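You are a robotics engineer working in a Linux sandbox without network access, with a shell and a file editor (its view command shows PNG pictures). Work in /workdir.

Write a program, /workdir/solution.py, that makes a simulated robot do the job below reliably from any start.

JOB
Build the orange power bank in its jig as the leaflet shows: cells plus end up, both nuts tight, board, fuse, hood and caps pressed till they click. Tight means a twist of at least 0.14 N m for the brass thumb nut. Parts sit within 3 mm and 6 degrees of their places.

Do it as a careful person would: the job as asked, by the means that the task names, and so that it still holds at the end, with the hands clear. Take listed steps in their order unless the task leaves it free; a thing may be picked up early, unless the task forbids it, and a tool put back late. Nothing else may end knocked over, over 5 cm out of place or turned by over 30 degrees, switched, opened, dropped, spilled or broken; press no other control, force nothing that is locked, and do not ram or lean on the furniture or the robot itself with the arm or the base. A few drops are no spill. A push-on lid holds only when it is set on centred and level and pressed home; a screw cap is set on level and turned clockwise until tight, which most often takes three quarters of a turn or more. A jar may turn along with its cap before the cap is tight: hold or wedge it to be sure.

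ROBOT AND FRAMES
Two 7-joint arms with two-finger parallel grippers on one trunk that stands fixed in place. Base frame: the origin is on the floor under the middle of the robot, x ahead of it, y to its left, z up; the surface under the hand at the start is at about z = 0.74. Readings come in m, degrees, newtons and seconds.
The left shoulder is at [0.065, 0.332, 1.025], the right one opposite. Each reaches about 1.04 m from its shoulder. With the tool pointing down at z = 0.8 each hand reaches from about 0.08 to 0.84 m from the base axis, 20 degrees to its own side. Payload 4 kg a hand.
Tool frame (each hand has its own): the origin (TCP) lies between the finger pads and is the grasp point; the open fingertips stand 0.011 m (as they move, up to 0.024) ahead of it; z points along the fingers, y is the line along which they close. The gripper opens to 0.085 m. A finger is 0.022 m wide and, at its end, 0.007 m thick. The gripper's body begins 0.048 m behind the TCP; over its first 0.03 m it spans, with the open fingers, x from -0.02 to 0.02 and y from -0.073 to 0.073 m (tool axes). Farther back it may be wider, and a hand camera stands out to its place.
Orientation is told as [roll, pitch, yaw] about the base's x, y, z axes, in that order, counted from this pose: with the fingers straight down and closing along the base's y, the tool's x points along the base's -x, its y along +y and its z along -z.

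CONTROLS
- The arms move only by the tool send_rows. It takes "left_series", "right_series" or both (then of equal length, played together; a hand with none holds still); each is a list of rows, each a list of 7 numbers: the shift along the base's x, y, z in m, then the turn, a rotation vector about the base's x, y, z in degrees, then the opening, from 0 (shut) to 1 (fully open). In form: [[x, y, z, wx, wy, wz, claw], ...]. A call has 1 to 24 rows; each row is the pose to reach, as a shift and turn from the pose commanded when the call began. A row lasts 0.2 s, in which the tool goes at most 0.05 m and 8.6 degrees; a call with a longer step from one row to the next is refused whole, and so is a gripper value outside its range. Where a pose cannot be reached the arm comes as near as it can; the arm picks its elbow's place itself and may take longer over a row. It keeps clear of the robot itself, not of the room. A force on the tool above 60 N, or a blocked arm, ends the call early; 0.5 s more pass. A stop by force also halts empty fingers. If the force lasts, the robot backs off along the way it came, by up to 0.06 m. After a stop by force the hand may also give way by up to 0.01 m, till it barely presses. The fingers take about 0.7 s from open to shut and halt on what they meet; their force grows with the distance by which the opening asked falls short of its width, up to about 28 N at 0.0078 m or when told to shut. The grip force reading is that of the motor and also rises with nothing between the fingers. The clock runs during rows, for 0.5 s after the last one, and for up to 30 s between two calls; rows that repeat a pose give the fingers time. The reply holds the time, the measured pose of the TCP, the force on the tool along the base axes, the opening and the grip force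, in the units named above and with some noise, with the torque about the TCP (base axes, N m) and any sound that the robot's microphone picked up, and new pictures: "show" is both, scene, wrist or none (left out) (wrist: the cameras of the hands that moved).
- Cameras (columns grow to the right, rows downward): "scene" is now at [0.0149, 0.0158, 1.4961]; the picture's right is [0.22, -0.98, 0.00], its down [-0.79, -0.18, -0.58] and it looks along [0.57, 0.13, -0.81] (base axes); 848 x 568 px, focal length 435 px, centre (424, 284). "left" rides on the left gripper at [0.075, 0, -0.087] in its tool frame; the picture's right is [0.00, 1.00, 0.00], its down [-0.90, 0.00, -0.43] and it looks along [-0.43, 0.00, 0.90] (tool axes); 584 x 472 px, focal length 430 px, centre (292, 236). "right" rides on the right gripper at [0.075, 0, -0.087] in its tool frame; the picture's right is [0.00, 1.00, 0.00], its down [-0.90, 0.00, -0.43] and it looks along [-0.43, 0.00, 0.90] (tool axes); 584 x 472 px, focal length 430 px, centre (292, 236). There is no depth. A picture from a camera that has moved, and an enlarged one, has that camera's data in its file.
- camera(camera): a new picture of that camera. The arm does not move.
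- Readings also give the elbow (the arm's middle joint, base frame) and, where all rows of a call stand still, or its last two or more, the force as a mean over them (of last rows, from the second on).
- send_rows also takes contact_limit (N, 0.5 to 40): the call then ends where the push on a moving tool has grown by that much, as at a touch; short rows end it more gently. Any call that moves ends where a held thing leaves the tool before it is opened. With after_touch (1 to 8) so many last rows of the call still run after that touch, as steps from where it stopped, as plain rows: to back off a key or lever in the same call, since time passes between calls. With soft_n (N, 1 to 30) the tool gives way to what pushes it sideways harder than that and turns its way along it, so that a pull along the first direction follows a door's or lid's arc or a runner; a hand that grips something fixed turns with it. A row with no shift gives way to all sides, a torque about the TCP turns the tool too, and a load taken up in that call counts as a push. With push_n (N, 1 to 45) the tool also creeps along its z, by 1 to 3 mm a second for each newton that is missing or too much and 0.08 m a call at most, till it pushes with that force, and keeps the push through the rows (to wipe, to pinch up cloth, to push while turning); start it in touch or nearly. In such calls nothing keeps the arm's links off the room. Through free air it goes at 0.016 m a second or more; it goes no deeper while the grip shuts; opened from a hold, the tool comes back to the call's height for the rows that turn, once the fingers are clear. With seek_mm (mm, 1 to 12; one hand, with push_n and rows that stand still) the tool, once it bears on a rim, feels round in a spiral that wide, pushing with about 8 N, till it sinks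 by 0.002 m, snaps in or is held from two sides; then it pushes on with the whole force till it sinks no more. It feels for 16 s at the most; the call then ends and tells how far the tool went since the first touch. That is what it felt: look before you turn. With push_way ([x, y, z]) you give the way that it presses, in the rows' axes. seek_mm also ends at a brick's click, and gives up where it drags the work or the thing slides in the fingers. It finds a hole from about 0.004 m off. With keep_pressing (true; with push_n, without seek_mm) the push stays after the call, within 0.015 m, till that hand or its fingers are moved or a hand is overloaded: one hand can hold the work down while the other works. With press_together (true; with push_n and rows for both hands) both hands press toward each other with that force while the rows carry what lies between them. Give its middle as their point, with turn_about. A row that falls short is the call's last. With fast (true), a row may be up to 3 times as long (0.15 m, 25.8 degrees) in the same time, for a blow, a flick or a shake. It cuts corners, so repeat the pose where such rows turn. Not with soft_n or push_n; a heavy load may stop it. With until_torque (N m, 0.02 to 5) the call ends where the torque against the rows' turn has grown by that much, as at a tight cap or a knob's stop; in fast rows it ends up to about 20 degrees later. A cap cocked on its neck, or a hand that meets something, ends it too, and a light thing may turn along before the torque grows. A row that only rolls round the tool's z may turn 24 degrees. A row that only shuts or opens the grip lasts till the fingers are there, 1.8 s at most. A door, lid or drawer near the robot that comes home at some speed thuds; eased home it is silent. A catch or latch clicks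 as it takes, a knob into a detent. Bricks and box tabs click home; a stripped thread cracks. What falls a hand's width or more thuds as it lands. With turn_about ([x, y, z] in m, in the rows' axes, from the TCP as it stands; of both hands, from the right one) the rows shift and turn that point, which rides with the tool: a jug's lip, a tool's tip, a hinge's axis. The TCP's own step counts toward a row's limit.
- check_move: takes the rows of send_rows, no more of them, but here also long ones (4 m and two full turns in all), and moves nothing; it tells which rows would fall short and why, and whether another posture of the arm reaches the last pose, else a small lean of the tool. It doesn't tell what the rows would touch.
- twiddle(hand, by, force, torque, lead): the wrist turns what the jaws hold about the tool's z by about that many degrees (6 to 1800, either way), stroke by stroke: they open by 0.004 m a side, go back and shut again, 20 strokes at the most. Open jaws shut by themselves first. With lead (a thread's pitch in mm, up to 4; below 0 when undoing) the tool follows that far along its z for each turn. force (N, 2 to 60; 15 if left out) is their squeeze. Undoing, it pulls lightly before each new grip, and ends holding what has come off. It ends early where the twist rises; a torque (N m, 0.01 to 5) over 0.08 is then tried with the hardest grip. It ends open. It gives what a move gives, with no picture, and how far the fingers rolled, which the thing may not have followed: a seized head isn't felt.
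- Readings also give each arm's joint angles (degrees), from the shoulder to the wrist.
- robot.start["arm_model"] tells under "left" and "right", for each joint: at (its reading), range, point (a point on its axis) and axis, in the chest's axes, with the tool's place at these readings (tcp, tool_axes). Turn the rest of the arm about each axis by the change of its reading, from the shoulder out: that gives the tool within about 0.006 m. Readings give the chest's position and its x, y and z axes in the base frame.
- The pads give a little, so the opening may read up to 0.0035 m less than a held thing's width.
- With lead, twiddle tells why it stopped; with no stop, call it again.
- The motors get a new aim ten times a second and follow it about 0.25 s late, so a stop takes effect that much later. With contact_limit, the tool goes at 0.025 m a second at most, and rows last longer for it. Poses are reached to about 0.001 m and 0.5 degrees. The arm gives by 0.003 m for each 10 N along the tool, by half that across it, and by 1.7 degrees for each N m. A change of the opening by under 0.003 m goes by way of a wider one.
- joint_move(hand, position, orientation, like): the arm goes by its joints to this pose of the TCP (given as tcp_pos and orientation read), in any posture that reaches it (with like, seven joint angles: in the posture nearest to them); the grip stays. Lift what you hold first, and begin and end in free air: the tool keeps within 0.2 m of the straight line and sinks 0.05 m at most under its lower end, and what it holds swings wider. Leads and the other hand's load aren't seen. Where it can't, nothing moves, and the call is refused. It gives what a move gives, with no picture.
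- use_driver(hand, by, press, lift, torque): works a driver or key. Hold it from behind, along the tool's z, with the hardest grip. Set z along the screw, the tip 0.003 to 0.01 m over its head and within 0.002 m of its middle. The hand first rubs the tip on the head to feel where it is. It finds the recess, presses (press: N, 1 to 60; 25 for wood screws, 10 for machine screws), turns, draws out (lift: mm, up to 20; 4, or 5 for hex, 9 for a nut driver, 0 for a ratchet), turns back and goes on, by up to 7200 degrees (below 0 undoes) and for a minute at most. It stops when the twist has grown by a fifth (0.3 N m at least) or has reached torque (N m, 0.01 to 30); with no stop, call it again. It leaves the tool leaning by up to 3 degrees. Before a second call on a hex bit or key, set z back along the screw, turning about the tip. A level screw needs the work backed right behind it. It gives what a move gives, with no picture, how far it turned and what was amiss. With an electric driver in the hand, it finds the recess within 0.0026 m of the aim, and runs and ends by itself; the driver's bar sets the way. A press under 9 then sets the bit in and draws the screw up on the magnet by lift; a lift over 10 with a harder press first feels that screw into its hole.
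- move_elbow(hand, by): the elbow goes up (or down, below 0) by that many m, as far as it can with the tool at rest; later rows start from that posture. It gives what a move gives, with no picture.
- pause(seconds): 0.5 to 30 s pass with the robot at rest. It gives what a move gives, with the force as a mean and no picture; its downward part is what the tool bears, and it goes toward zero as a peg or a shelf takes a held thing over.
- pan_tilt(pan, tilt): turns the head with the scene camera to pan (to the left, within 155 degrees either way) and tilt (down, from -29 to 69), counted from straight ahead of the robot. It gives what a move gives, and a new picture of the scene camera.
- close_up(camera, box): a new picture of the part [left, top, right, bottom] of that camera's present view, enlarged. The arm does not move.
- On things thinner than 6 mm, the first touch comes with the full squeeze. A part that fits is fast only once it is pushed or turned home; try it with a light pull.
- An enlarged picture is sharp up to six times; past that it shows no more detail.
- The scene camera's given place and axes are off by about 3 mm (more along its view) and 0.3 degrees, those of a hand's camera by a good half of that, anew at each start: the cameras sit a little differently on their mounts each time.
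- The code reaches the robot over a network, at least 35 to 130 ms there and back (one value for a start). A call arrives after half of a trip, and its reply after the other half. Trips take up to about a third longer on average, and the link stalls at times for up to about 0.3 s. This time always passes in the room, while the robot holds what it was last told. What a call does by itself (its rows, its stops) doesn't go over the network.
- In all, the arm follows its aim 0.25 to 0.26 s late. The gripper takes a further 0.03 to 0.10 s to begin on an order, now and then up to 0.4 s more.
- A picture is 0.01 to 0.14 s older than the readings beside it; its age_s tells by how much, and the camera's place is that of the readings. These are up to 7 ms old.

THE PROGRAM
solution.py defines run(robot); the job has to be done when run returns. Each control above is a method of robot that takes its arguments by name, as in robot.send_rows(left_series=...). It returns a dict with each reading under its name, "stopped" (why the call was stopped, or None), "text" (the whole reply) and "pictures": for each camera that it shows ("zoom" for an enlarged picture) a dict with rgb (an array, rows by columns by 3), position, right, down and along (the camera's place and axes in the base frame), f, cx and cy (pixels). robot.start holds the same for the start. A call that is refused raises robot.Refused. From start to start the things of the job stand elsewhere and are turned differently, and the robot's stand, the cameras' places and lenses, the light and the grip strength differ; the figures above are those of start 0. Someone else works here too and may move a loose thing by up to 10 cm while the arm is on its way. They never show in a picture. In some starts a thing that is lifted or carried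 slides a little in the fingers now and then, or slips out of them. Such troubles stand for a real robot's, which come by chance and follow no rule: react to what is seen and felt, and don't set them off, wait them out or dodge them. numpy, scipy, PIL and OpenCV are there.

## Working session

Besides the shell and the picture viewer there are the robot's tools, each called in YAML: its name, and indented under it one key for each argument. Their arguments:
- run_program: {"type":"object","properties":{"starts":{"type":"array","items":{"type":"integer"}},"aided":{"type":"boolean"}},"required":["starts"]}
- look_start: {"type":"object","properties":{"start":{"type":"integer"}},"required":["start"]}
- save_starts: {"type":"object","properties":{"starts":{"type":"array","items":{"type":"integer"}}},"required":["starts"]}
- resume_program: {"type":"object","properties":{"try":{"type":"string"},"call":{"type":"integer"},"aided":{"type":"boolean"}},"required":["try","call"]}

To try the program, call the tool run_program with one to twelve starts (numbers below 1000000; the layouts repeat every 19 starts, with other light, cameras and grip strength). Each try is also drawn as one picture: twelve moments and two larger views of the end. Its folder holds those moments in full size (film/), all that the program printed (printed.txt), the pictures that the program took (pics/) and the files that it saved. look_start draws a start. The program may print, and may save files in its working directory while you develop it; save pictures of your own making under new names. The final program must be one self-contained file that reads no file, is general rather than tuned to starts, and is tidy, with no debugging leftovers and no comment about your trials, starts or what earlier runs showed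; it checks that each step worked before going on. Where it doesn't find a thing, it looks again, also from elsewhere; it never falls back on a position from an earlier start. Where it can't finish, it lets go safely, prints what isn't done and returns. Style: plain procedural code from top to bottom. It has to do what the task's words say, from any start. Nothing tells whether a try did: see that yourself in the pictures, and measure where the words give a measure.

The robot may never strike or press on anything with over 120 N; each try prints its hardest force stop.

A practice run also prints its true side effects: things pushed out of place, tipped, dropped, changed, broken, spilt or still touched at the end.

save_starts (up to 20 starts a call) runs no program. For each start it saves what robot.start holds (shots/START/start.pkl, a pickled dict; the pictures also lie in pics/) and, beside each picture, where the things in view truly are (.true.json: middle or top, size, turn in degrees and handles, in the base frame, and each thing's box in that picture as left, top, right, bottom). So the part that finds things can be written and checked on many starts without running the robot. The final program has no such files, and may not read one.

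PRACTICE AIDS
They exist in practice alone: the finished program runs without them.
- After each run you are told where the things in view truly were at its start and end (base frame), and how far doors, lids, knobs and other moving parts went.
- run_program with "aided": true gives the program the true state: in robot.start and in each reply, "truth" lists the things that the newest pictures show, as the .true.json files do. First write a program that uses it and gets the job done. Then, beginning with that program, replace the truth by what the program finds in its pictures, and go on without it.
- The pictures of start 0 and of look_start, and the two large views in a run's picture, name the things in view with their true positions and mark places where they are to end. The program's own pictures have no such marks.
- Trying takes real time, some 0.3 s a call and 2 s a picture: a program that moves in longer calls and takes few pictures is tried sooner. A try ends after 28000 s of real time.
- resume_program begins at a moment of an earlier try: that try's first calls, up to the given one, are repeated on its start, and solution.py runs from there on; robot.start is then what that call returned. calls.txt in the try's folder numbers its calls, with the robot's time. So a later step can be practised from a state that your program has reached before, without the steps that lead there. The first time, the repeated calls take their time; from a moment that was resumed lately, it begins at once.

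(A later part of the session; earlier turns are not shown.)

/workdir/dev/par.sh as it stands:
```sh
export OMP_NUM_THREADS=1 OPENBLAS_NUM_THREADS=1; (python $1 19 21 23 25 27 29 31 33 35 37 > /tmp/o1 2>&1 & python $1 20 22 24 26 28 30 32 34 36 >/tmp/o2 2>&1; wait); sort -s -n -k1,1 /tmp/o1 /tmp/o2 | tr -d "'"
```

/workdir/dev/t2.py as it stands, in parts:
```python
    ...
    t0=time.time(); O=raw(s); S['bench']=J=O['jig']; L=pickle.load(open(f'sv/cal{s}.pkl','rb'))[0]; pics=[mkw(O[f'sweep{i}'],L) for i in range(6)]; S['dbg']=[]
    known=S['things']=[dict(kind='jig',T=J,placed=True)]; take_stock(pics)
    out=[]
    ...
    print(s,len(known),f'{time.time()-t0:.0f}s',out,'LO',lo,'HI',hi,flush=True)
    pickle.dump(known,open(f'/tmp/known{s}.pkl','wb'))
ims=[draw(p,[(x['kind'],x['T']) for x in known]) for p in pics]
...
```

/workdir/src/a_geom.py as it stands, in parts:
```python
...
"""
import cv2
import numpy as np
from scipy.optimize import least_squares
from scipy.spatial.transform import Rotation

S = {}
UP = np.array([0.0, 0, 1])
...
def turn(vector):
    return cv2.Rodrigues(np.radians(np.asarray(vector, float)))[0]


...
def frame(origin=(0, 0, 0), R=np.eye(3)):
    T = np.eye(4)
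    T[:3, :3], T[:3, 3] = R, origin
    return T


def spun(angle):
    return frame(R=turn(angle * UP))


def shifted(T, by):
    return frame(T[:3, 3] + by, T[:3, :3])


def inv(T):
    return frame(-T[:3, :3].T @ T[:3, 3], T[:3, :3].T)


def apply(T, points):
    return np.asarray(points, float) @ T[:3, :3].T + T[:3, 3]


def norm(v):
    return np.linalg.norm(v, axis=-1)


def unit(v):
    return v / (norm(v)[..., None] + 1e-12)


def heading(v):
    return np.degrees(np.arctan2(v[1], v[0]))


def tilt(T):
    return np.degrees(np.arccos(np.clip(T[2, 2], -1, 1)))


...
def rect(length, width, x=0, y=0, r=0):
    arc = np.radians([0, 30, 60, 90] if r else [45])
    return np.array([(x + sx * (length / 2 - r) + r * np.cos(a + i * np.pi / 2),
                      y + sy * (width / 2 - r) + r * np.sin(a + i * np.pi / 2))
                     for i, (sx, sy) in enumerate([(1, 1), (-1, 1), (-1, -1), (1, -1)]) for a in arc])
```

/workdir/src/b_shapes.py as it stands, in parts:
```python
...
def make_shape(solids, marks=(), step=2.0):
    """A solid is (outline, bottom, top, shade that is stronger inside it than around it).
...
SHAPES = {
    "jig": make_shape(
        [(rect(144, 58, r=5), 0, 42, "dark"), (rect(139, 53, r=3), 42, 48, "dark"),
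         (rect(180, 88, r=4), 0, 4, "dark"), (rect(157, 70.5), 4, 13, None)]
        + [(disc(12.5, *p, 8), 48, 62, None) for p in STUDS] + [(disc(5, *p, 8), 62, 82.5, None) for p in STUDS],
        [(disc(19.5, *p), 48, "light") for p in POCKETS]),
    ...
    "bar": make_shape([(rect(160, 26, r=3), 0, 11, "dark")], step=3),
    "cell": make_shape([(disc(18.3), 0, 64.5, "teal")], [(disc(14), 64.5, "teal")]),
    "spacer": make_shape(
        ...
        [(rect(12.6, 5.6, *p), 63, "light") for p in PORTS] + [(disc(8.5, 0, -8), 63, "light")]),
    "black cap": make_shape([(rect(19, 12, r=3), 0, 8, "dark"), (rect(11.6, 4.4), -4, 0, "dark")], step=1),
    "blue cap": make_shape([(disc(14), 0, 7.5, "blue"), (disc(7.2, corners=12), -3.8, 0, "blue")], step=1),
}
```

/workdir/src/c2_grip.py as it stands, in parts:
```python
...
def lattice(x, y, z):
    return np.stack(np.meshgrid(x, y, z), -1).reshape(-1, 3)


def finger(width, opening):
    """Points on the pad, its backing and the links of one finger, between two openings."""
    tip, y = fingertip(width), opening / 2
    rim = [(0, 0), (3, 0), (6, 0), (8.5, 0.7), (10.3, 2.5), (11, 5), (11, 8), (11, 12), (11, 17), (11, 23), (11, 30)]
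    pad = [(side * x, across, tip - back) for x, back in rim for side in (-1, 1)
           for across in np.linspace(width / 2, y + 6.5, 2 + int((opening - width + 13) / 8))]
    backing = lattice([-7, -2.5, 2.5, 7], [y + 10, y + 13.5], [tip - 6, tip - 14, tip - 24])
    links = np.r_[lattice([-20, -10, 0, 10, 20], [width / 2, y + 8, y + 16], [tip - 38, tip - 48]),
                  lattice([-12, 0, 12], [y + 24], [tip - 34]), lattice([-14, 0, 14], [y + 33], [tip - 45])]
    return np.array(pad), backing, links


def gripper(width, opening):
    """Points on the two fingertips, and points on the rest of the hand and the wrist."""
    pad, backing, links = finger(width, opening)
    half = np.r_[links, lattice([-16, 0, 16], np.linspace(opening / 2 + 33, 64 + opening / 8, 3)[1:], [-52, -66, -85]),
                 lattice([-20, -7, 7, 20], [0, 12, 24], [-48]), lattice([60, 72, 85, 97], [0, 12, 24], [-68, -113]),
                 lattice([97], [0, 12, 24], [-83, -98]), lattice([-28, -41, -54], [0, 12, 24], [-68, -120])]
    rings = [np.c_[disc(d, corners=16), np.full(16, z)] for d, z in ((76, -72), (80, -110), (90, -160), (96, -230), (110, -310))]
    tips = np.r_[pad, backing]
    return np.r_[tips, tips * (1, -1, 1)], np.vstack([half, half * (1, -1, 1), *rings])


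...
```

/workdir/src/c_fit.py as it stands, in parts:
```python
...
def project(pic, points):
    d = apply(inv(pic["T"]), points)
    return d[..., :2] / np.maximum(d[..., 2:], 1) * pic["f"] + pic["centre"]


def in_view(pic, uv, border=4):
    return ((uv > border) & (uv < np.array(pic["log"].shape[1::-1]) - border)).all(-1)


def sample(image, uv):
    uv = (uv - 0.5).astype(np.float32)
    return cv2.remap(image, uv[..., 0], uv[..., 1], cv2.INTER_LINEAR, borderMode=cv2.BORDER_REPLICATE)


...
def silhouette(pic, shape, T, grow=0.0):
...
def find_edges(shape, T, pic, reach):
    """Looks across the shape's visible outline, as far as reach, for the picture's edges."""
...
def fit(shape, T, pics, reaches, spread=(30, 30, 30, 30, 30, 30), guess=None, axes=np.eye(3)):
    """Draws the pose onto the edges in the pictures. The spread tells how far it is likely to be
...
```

```bash
cd /workdir/src; python - <<'E'
import re
p='a_geom.py'; s=open(p).read()
s=s.replace('''import cv2
import numpy as np
from scipy.optimize import least_squares
''','''from functools import lru_cache
from itertools import product

import cv2
import numpy as np
from scipy.optimize import least_squares
from scipy.spatial.distance import cdist
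''')
s=s.replace('''def heading(v):''','''def angle_between(a, b):
    return np.degrees(np.arccos(np.clip(unit(a) @ unit(b), -1, 1)))


def heading(v):''')
s=s.replace('''    return np.degrees(np.arccos(np.clip(T[2, 2], -1, 1)))''','''    return angle_between(T[:3, 2], UP)''')
open(p,'w').write(s)
p='b_shapes.py'; s=open(p).read()
s=s.replace('''    "cell": make''','''    "pad": make_shape([(rect(118, 55, r=4), 0, 8, "red")], step=3),
    "cell": make''')
open(p,'w').write(s)
p='c2_grip.py'; s=open(p).read()
a=s.index('    rim = ['); b=s.index('    backing =')
s=s[:a]+'''    across = np.linspace(width / 2, y + 6.5, 2 + int((opening - width + 13) / 8))
    pad = np.r_[lattice(np.linspace(-11, 11, 7), across, [tip]), lattice([-11, 11], across, tip - np.r_[3, 7, 12, 19, 28])]
'''+s[b:]
s=s.replace('return np.array(pad), backing','return pad, backing').replace('def gripper(','@lru_cache\ndef gripper(')
open(p,'w').write(s)
E
cat > c3_map.py <<'E'
from c2_grip import *  #dev
# ---------------------------------------------------------------- the bench as a map of heights

WALL = -335
LEAFLET_SLOPE = np.tan(np.radians(60))
MAP = np.stack(np.meshgrid(np.arange(-360, 480), np.arange(-340, 520)), -1)


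def on_bench(T):
    return inv(S["bench"]) @ T


def middle_of(thing):
    return apply(thing["T"], SHAPES[thing["kind"]]["middle"])


def corners_of(thing):
    return apply(on_bench(thing["T"]), SHAPES[thing["kind"]]["corners"])


def leaflet_foot():
    """The leaflet leans back from a line that lies behind all the things on the bench."""
    return max([205] + [(corners_of(thing) @ [0, 1, -1 / LEAFLET_SLOPE]).max() + 3 for thing in S["things"]])


def relief(without=None, room=True):
    """The heights of the known things, mm by mm, and with room those of the wall and the leaflet."""
    heights = np.zeros(MAP.shape[:2], np.float32)
    if room:
        heights[:] = np.where(MAP[..., 0] < WALL, 2000, np.maximum(MAP[..., 1] - leaflet_foot(), 0) * LEAFLET_SLOPE)
    for thing in (thing for thing in S["things"] if thing is not without):
        shape, T = SHAPES[thing["kind"]], on_bench(thing["T"])
        for hull, (normals, offsets) in zip(shape["hulls"], shape["planes"]):
            outline = np.maximum(np.int32(apply(T, hull)[:, :2] - MAP[0, 0]), 0)
            window = np.s_[outline[:, 1].min():outline[:, 1].max() + 2, outline[:, 0].min():outline[:, 0].max() + 2]
            normals = normals @ T[:3, :3].T + 1e-9
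            z = (offsets + normals @ T[:3, 3] - MAP[window] @ normals[:, :2].T) / normals[:, 2]
            top, bottom = z[..., normals[:, 2] > 0].min(-1), z[..., normals[:, 2] < 0].max(-1)
            heights[window] = np.maximum(heights[window], np.where(top > bottom, top, 0))
    return heights


def widened(heights, by):
    return cv2.dilate(heights, cv2.getStructuringElement(cv2.MORPH_ELLIPSE, (2 * by + 1, 2 * by + 1)))


def height_at(heights, points):
    x, y = (np.clip(np.int32(points[..., i] + (0.5 - MAP[0, 0, i])), 0, MAP.shape[1 - i] - 1) for i in (0, 1))
    return heights[y, x]


def gap(heights, points):
    """How far the points, given against the bench, stay above the heights."""
    return (points[..., 2] - height_at(heights, points)).min(-1)


def sight_blocked(heights, X, eye):
    return gap(heights, apply(inv(S["bench"]), X + np.arange(10, 150, 3)[:, None] * unit(eye - X))) < 0

E
cat > d_find.py <<'E'
from c3_map import *  #dev
# ---------------------------------------------------------------- finding things

# Ranges of lightness and saturation (logarithms against the bench top) and of hue.
COLOURS = {
    "jig": [(-3, -0.55), (0, 0.17), (0, 360)], "hood": [(-1.2, 0.4), (0.45, 2), (75, 97)],
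    "cell": [(-1.6, 0.3), (0.2, 2), (175, 218)], "rack": [(-1, -0.3), (0.035, 0.2), (240, 320)],
    "bar": [(-0.6, -0.12), (0.035, 0.16), (250, 320)], "pad": [(-1, 0), (0.5, 2), (15, 55)],
    "plate": [(-1.5, -0.3), (0.4, 2), (15, 48)], "board": [(-1.3, 0.1), (0.2, 2), (240, 288)],
    "spacer": [(0.07, 1), (0, 0.11), (0, 360)], "nut": [(-1.2, 0.7), (0.15, 1.1), (96, 135)],
    "fuse": [(-1, 0.5), (0.35, 2), (99, 130)], "blue cap": [(-1.1, 0.3), (0.22, 2), (238, 280)],
    "black cap": [(-3, -0.85), (0, 0.17), (0, 360)]}
COUNT = {"cell": 8, "nut": 2, "black cap": 2}
FIXTURES = ("jig", "rack", "bar", "pad")
SMALL = ("fuse", "nut", "blue cap", "black cap")
ROUND = ("cell", "nut", "blue cap")
MISTAKEN_FOR = {"jig": ("rack", "bar", "black cap"), "rack": ("bar", "black cap"), "bar": ("black cap",),
                "pad": ("plate",), "hood": ("pad", "plate", "fuse", "nut", "black cap"),
                "cell": ("cell", "nut", "black cap"), "plate": ("fuse", "nut", "black cap"),
                "board": ("blue cap", "black cap")}
LEVEL, ON_SIDE, ON_END, OVERTURNED = np.eye(3), turn([90, 0, 0]), turn([0, 90, 0]), turn([180, 0, 0])
RESTS = {"nut": [LEVEL, ON_END], "blue cap": [LEVEL, ON_END, OVERTURNED], "fuse": [ON_SIDE, LEVEL, ON_END, OVERTURNED],
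         "black cap": [LEVEL, ON_SIDE, ON_END, OVERTURNED]}
PITCH = 1.5
BENCH = np.stack(np.meshgrid(np.arange(-335, 420, PITCH), np.arange(-315, 235, PITCH)), -1)


def bench_colour(pics):
    pixels = np.vstack([pic["log"][::4, ::4][~pic["covered"][::4, ::4]] for pic in pics])
    low, high = np.percentile(pixels.mean(1), [45, 95])
    return np.median(pixels[(pixels.mean(1) >= low) & (pixels.mean(1) <= high)], 0)


def coloured(pic, kind):
    """The pixels that have the colour of this kind of thing."""
    if "masks" not in pic:
        log = pic["log"] - S["ground"]
        pixels = log[::4, ::4][~pic["covered"][::4, ::4]]
        bare = (np.ptp(pixels, axis=1) < 0.08) & (np.abs(pixels.mean(1)) < 0.3)
        log -= np.median(pixels[bare], 0) if bare.mean() > 0.1 else 0
        red, green = log[..., 0] - log[..., 1], log[..., 1] - log[..., 2]
        tint = np.dstack([log.mean(2), np.hypot(red, green), (np.degrees(np.arctan2(green, red)) + 30) % 360])
        masks = {name: cv2.inRange(tint, *map(tuple, np.transpose(ranges).tolist())) > 0 for name, ranges in COLOURS.items()}
        masks["nut"] |= tint[..., 0] > 0.33
        pic["masks"] = sum(np.uint16(mask) << i for i, mask in enumerate(masks.values()))
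    return pic["masks"] & (1 << list(COLOURS).index(kind)) > 0


def stencil(shape, T):
    """The view from above: the body counts for, its holes and its surroundings against."""
    half = int(shape["size"] / 2 / PITCH) + 6
    body, holes = np.zeros((2, 2 * half + 1, 2 * half + 1), np.uint8)
    cv2.fillConvexPoly(body, cv2.convexHull(np.int32(np.round(apply(T, shape["hulls"][0])[:, :2] / PITCH + half))), 1)
    for outline, _, _ in shape["marks"] if tilt(T) < 1 and shape is not SHAPES["jig"] else ():
        ring = outline.mean(0) + 0.8 * (outline - outline.mean(0))
        cv2.fillConvexPoly(holes, np.int32(np.round(ring @ T[:2, :2].T / PITCH + T[:2, 3] / PITCH + half)), 1)
    around = cv2.dilate(body, np.ones((9, 9))) > cv2.dilate(body, np.ones((3, 3)))
    against = around + 3.0 * holes
    return np.float32((body > holes) / (body > holes).sum() - against / against.sum())


def resting(kind, R, x=0.0, y=0.0):
    """The pose, against the bench, of a thing that rests there with this turn."""
    shape = SHAPES[kind]
    return frame([*([x, y] - (R @ shape["middle"])[:2]), -(shape["corners"] @ R[2]).min()], R)


def spots(kind, rest, pics, count, heights):
    """The likeliest poses of this kind of thing, judged by its colour and outline as seen from above."""
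    shape, small = SHAPES[kind], kind in SMALL
    ground = height_at(heights, BENCH) * small
    points = apply(S["bench"], np.dstack([BENCH, ground + apply(resting(kind, rest), shape["hulls"][0])[:, 2].max()]))
    total, most, seen = np.zeros((3, *ground.shape), np.float32)
    for pic in pics:
        blind = pic["covered"].copy()
        for thing in S["things"]:
            if kind in MISTAKEN_FOR.get(thing["kind"], ()) or thing["kind"] in SMALL:
                blind |= silhouette(pic, SHAPES[thing["kind"]], thing["T"], 2)
        uv = project(pic, points)
        shown = in_view(pic, uv) & (sample(np.float32(blind), uv) == 0)
        layer = sample(np.float32(coloured(pic, kind)), uv) * shown
        if small:
            _, label, stats, _ = cv2.connectedComponentsWithStats(np.uint8(layer > 0.5))
            layer[stats[label, cv2.CC_STAT_AREA] * PITCH ** 2 > 1300] = 0
        total, most, seen = total + layer, np.maximum(most, layer), seen + shown
    plan = total / np.maximum(seen, 1)
    plan = (plan + most) / 2 if small else plan
    yaws = [0] if kind in ROUND and rest is LEVEL else np.arange(0, 180, 30 if small else 7.5)
    poses = [resting(kind, turn(yaw * UP) @ rest) for yaw in yaws]
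    scores = np.array([cv2.filter2D(plan, -1, stencil(shape, T)) for T in poses])
    best, found = scores.max(0), []
    floor = max(0.17, 0.35 * best.max())
    while len(found) < count and best.max() > floor:
        at = np.unravel_index(best.argmax(), best.shape)
        found.append(S["bench"] @ shifted(poses[scores[:, at[0], at[1]].argmax()], [*BENCH[at], ground[at]]))
        best[norm(BENCH - BENCH[at]) < min(shape["size"] / 3, 40) + 6 * small - 9 * (kind == "cell")] = 0
    return found


def match(kind, T, pics):
    """How well the colours in the pictures bear out this pose, from 0 to 1."""
    shape, shared, joint = SHAPES[kind], 0, 30
    for pic in pics:
        mask, body, rim = coloured(pic, kind), silhouette(pic, shape, T), silhouette(pic, shape, T, 4)
        shared += (mask & body & ~pic["covered"]).sum()
        joint += ((mask & rim | body) & ~pic["covered"]).sum()
    return shared / joint


def variants(kind, T, rests=4):
    """The ways in which a thing seen at about this pose may lie."""
    middle = apply(T, SHAPES[kind]["middle"])
    if kind in SMALL:
        turns = [turn(yaw * UP) @ rest for rest in RESTS[kind][:rests] for upright in [abs(rest[2, 2]) > 0.9]
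                 for yaw in ([0] if upright and kind in ROUND else range(0, 180 if upright else 360, 30))]
    else:
        alike = kind in FIXTURES or kind == "cell" and tilt(T) < 45
        turns = [turn(yaw * UP) @ T[:3, :3] for yaw in ([0] if alike else [0, 180])]
    return [frame(middle - R @ SHAPES[kind]["middle"], R) for R in turns]


def levelled(kind, T):
    """Lays a thing flat on the bench if its pose is all but that."""
    local = on_bench(T)
    axis = np.abs(local[2, :3]).argmax()
    lean = np.cross(local[:3, axis] * np.sign(local[2, axis]), UP)
    middle = apply(local, SHAPES[kind]["middle"])
    flat = resting(kind, turn(np.degrees(lean)) @ local[:3, :3], *middle[:2])
    near = norm(lean) * SHAPES[kind]["size"] < 2.5 and abs(apply(flat, SHAPES[kind]["middle"])[2] - middle[2]) < 1.5
    return S["bench"] @ flat if near else T


def settle(kind, guesses, pics, reach, spread):
    """Fits all guesses roughly and the better ones closely; returns the best pose and its score."""
    shape, results = SHAPES[kind], []
    rough = [(*fit(shape, T, pics, (reach, reach * 0.6, reach * 0.35), spread), T) for T in guesses]
    reaches = [r for r in (5, 3, 2, 1.5, 1, 0.7) if r < max(reach * 0.4, 1.1)]
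    for T, _, guess in sorted(rough, key=lambda r: -r[1])[:6]:
        T, share = fit(shape, T, pics, reaches, spread, guess)
        usual = tilt(T) > 60 if kind == "fuse" else tilt(T) < 40
        results.append((T, share * match(kind, T, pics) ** (1 if kind in SMALL else 0.5) * (1 if usual else 0.88)))
    return max(results, key=lambda r: r[1])


def best_views(kind, T, pics, heights, count=4):
    """The pictures that show this place best. Seen from straight above, brass only glares."""
    X, rated = apply(T, SHAPES[kind]["middle"]), []
    for pic in pics:
        uv, eye = project(pic, X), pic["T"][:3, 3]
        if in_view(pic, uv, 12 if kind in SMALL else -20):
            column, row = np.clip(np.int32(uv), 0, np.array(pic["covered"].shape[::-1]) - 1)
            hindered = pic["covered"][row, column] or sight_blocked(heights, X, eye)
            glares = kind == "nut" and angle_between(eye - X, UP) < 14
            if not (hindered and kind in SMALL):
                rated.append((norm(uv - pic["centre"]) / pic["f"] + hindered + 2 * glares, pic))
    rated.sort(key=lambda r: r[0])
    return [pic for i, (cost, pic) in enumerate(rated[:count]) if cost < 2 or i == 0]


def missing(kind):
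    return COUNT.get(kind, 1) - sum(thing["kind"] == kind for thing in S["things"])


def forget(thing):
    S["things"] = [other for other in S["things"] if other is not thing]


def loose(kind=None):
    return [thing for thing in S["things"] if not thing["fixed"] and kind in (None, thing["kind"])]


def take_stock(pics):
    """Drops the known things that have gone, and adds the missing ones that the pictures show."""
    for thing in loose():
        views = best_views(thing["kind"], thing["T"], pics, relief(thing, False))
        if len(views) > 1 and max(match(thing["kind"], thing["T"], [pic]) for pic in views) < 0.2:
            forget(thing)
    searches = [[(kind, LEVEL)] for kind in ("hood", "cell", "rack", "bar", "pad", "plate", "board", "spacer")]
    for search in searches + [[("cell", ON_END)], [(kind, RESTS[kind][0]) for kind in SMALL]]:
        found, heights = [], relief(room=False)
        for kind, rest in search:
            stands = kind in FIXTURES + ("hood", "cell") and rest is LEVEL
            spread = (20, 20, 2, 1, 1, 20) if stands else (20, 20, 5, 6, 6, 20)
            for seed in spots(kind, rest, pics, missing(kind) + 3, heights) if missing(kind) else ():
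                views = best_views(kind, seed, pics, heights, 3 if kind in SMALL else 4)
                guesses = variants(kind, seed, 2 if kind in ("fuse", "black cap") else 1)
                T, score = settle(kind, guesses, views, 4 if kind in SMALL + ROUND else 12, spread)
                doubts = sum(kind == other and norm(T[:3, 3] - X) < 12 for other, X in S["mistaken"])
                score *= 0.6 ** doubts * (0.7 if len(views) < 2 else 1)
                found.append(dict(kind=kind, T=T, score=score, fixed=kind in FIXTURES))
                S.setdefault("dbg", []).append((kind, T, score, match(kind, T, views)))  #dev
        for new in sorted(found, key=lambda thing: -thing["score"]):
            taken = [norm(middle_of(new) - middle_of(t)) < 12 for t in S["things"] if t["kind"] in SMALL + ROUND]
            if new["score"] > (0.12 if new["kind"] in SMALL else 0.2) and missing(new["kind"]) and not any(taken):
                S["things"].append(new)


def calibrate(pics, jig, doubt):
    """Finds how a hand's camera sits on its mount, and the jig's pose, from the cell pockets."""
    pockets = make_shape([(rect(1, 1), 0, 1, None)], SHAPES["jig"]["marks"])
    starts = [shifted(jig, doubt * np.array([x, y, 0])) for x in (-1, 0, 1) for y in (-1, 0, 1)]
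    jig = max((fit(pockets, T, pics, (6, 4, 3), (20, 20, 1, 0.01, 0.01, 5)) for T in starts), key=lambda r: r[1])[0]
    jig = frame([*jig[:2, 3], starts[0][2, 3]]) @ spun(heading(jig[:, 0]))
    spread = np.array([2, 2, 2, 0.2, 0.2, 0.2, 5, 5, 0.5, 1e-3, 1e-3, 2, 0.2])

    def nudge(x):
        return frame(x[:3], turn(x[3:6]))

    def misfit(x):
        errors = []
        for pic, e in found:
            uv = project({**pic, "T": pic["T"] @ nudge(x)}, apply(jig @ nudge(x[6:]), pockets["point"][e["index"]]))
            error = ((uv - e["uv"]) * e["normal"]).sum(1) / e["scale"] + x[12]
            errors.append(error / np.hypot(1, 3 * error / reach) * np.sqrt(e["weight"] / e["length"]))
        return np.concatenate([*errors, x / spread])

    x = np.zeros(13)
    for reach in (4, 3, 2, 1.5, 1, 0.7):
        found = [(pic, e) for pic in pics
                 if (e := find_edges(pockets, jig @ nudge(x[6:]), {**pic, "T": pic["T"] @ nudge(x)}, reach))]
        x = least_squares(misfit, x, x_scale=spread).x
    S["cal"] = x  #dev
    pics = [{**pic, "T": pic["T"] @ nudge(x)} for pic in pics]
    return nudge(x), jig @ nudge(x[6:]), fit(pockets, jig @ nudge(x[6:]), pics, [1], [0.01] * 6)[1]

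E
cd ../dev; python - <<'E'
s=open('t2.py').read()
s=s.replace("known=S['things']=[dict(kind='jig',T=J,placed=True)]; take_stock(pics)","S['things']=[dict(kind='jig',T=J,fixed=True)]; S['mistaken']=[]; S['ground']=bench_colour(pics); take_stock(pics); known=S['things']")
s=s.replace("pickle.dump(known,open(f'/tmp/known{s}.pkl','wb'))","pickle.dump(known,open(f'sv/known{s}.pkl','wb'))")
open('t2.py','w').write(s)
E
time sh par.sh t2.py
```

```text
19 21 15s [nut d=10 dyaw=0 tilt 5/0, nut d=267 dyaw=0 tilt 5/0] LO [] HI [fuse:0.32/0.68]
20 22 16s [nut d=7 dyaw=0 tilt 7/0] LO [] HI []
21 22 13s [nut d=7 dyaw=0 tilt 1/0, nut d=1 dyaw=0 tilt 9/0, fuse d=7 dyaw=-0 tilt 89/90] LO [cell:0.33/0.47, cell:0.32/0.48, cell:0.34/0.56, nut:0.35/0.81] HI []
22 22 14s [nut d=7 dyaw=0 tilt 3/0, nut d=6 dyaw=0 tilt 4/0] LO [cell:0.34/0.47, cell:0.34/0.49, nut:0.31/0.80] HI []
23 22 15s [nut d=4 dyaw=0 tilt 6/0, nut d=1 dyaw=0 tilt 9/0, fuse d=4 dyaw=-0 tilt 91/90] LO [nut:0.23/0.66] HI []
24 22 15s [nut d=5 dyaw=0 tilt 2/0, fuse d=6 dyaw=-0 tilt 91/90] LO [cell:0.35/0.48] HI []
25 22 16s [nut d=7 dyaw=0 tilt 2/0, nut d=9 dyaw=0 tilt 6/0] LO [] HI []
26 22 16s [] LO [blue cap:0.28/0.61] HI []
27 22 15s [nut d=3 dyaw=0 tilt 10/0, blue cap d=5 dyaw=0 tilt 4/90] LO [] HI []
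28 22 15s [nut d=6 dyaw=0 tilt 1/0, nut d=85 dyaw=0 tilt 1/0, fuse d=5 dyaw=1 tilt 88/90] LO [cell:0.32/0.47, cell:0.30/0.45, nut:0.29/0.78, nut:0.31/0.68] HI []
29 22 16s [nut d=8 dyaw=0 tilt 10/0, nut d=5 dyaw=0 tilt 9/0] LO [] HI []
30 22 15s [] LO [] HI []
31 22 14s [nut d=7 dyaw=0 tilt 5/0, nut d=9 dyaw=0 tilt 6/0] LO [] HI []
32 22 14s [nut d=1 dyaw=0 tilt 11/0, fuse d=3 dyaw=1 tilt 1/21] LO [cell:0.34/0.47, cell:0.35/0.48] HI []
33 22 17s [cell d=5 dyaw=0 tilt 2/0, nut d=5 dyaw=0 tilt 2/0, black cap d=4 dyaw=15 tilt 2/0] LO [cell:0.32/0.47, cell:0.25/0.45, black cap:0.31/0.77] HI []
34 21 15s [nut d=84 dyaw=0 tilt 5/0] LO [] HI []
35 22 16s [nut d=8 dyaw=0 tilt 2/0, nut d=10 dyaw=0 tilt 12/0, fuse d=9 dyaw=1 tilt 95/90] LO [] HI []
36 22 15s [nut d=9 dyaw=0 tilt 3/0, fuse d=2 dyaw=1 tilt 16/90] LO [] HI []
37 21 16s [nut d=114 dyaw=0 tilt 3/0, fuse d=4 dyaw=11 tilt 100/90] LO [] HI []
real	2m38.634s
user	4m48.246s
sys	0m1.269s
```

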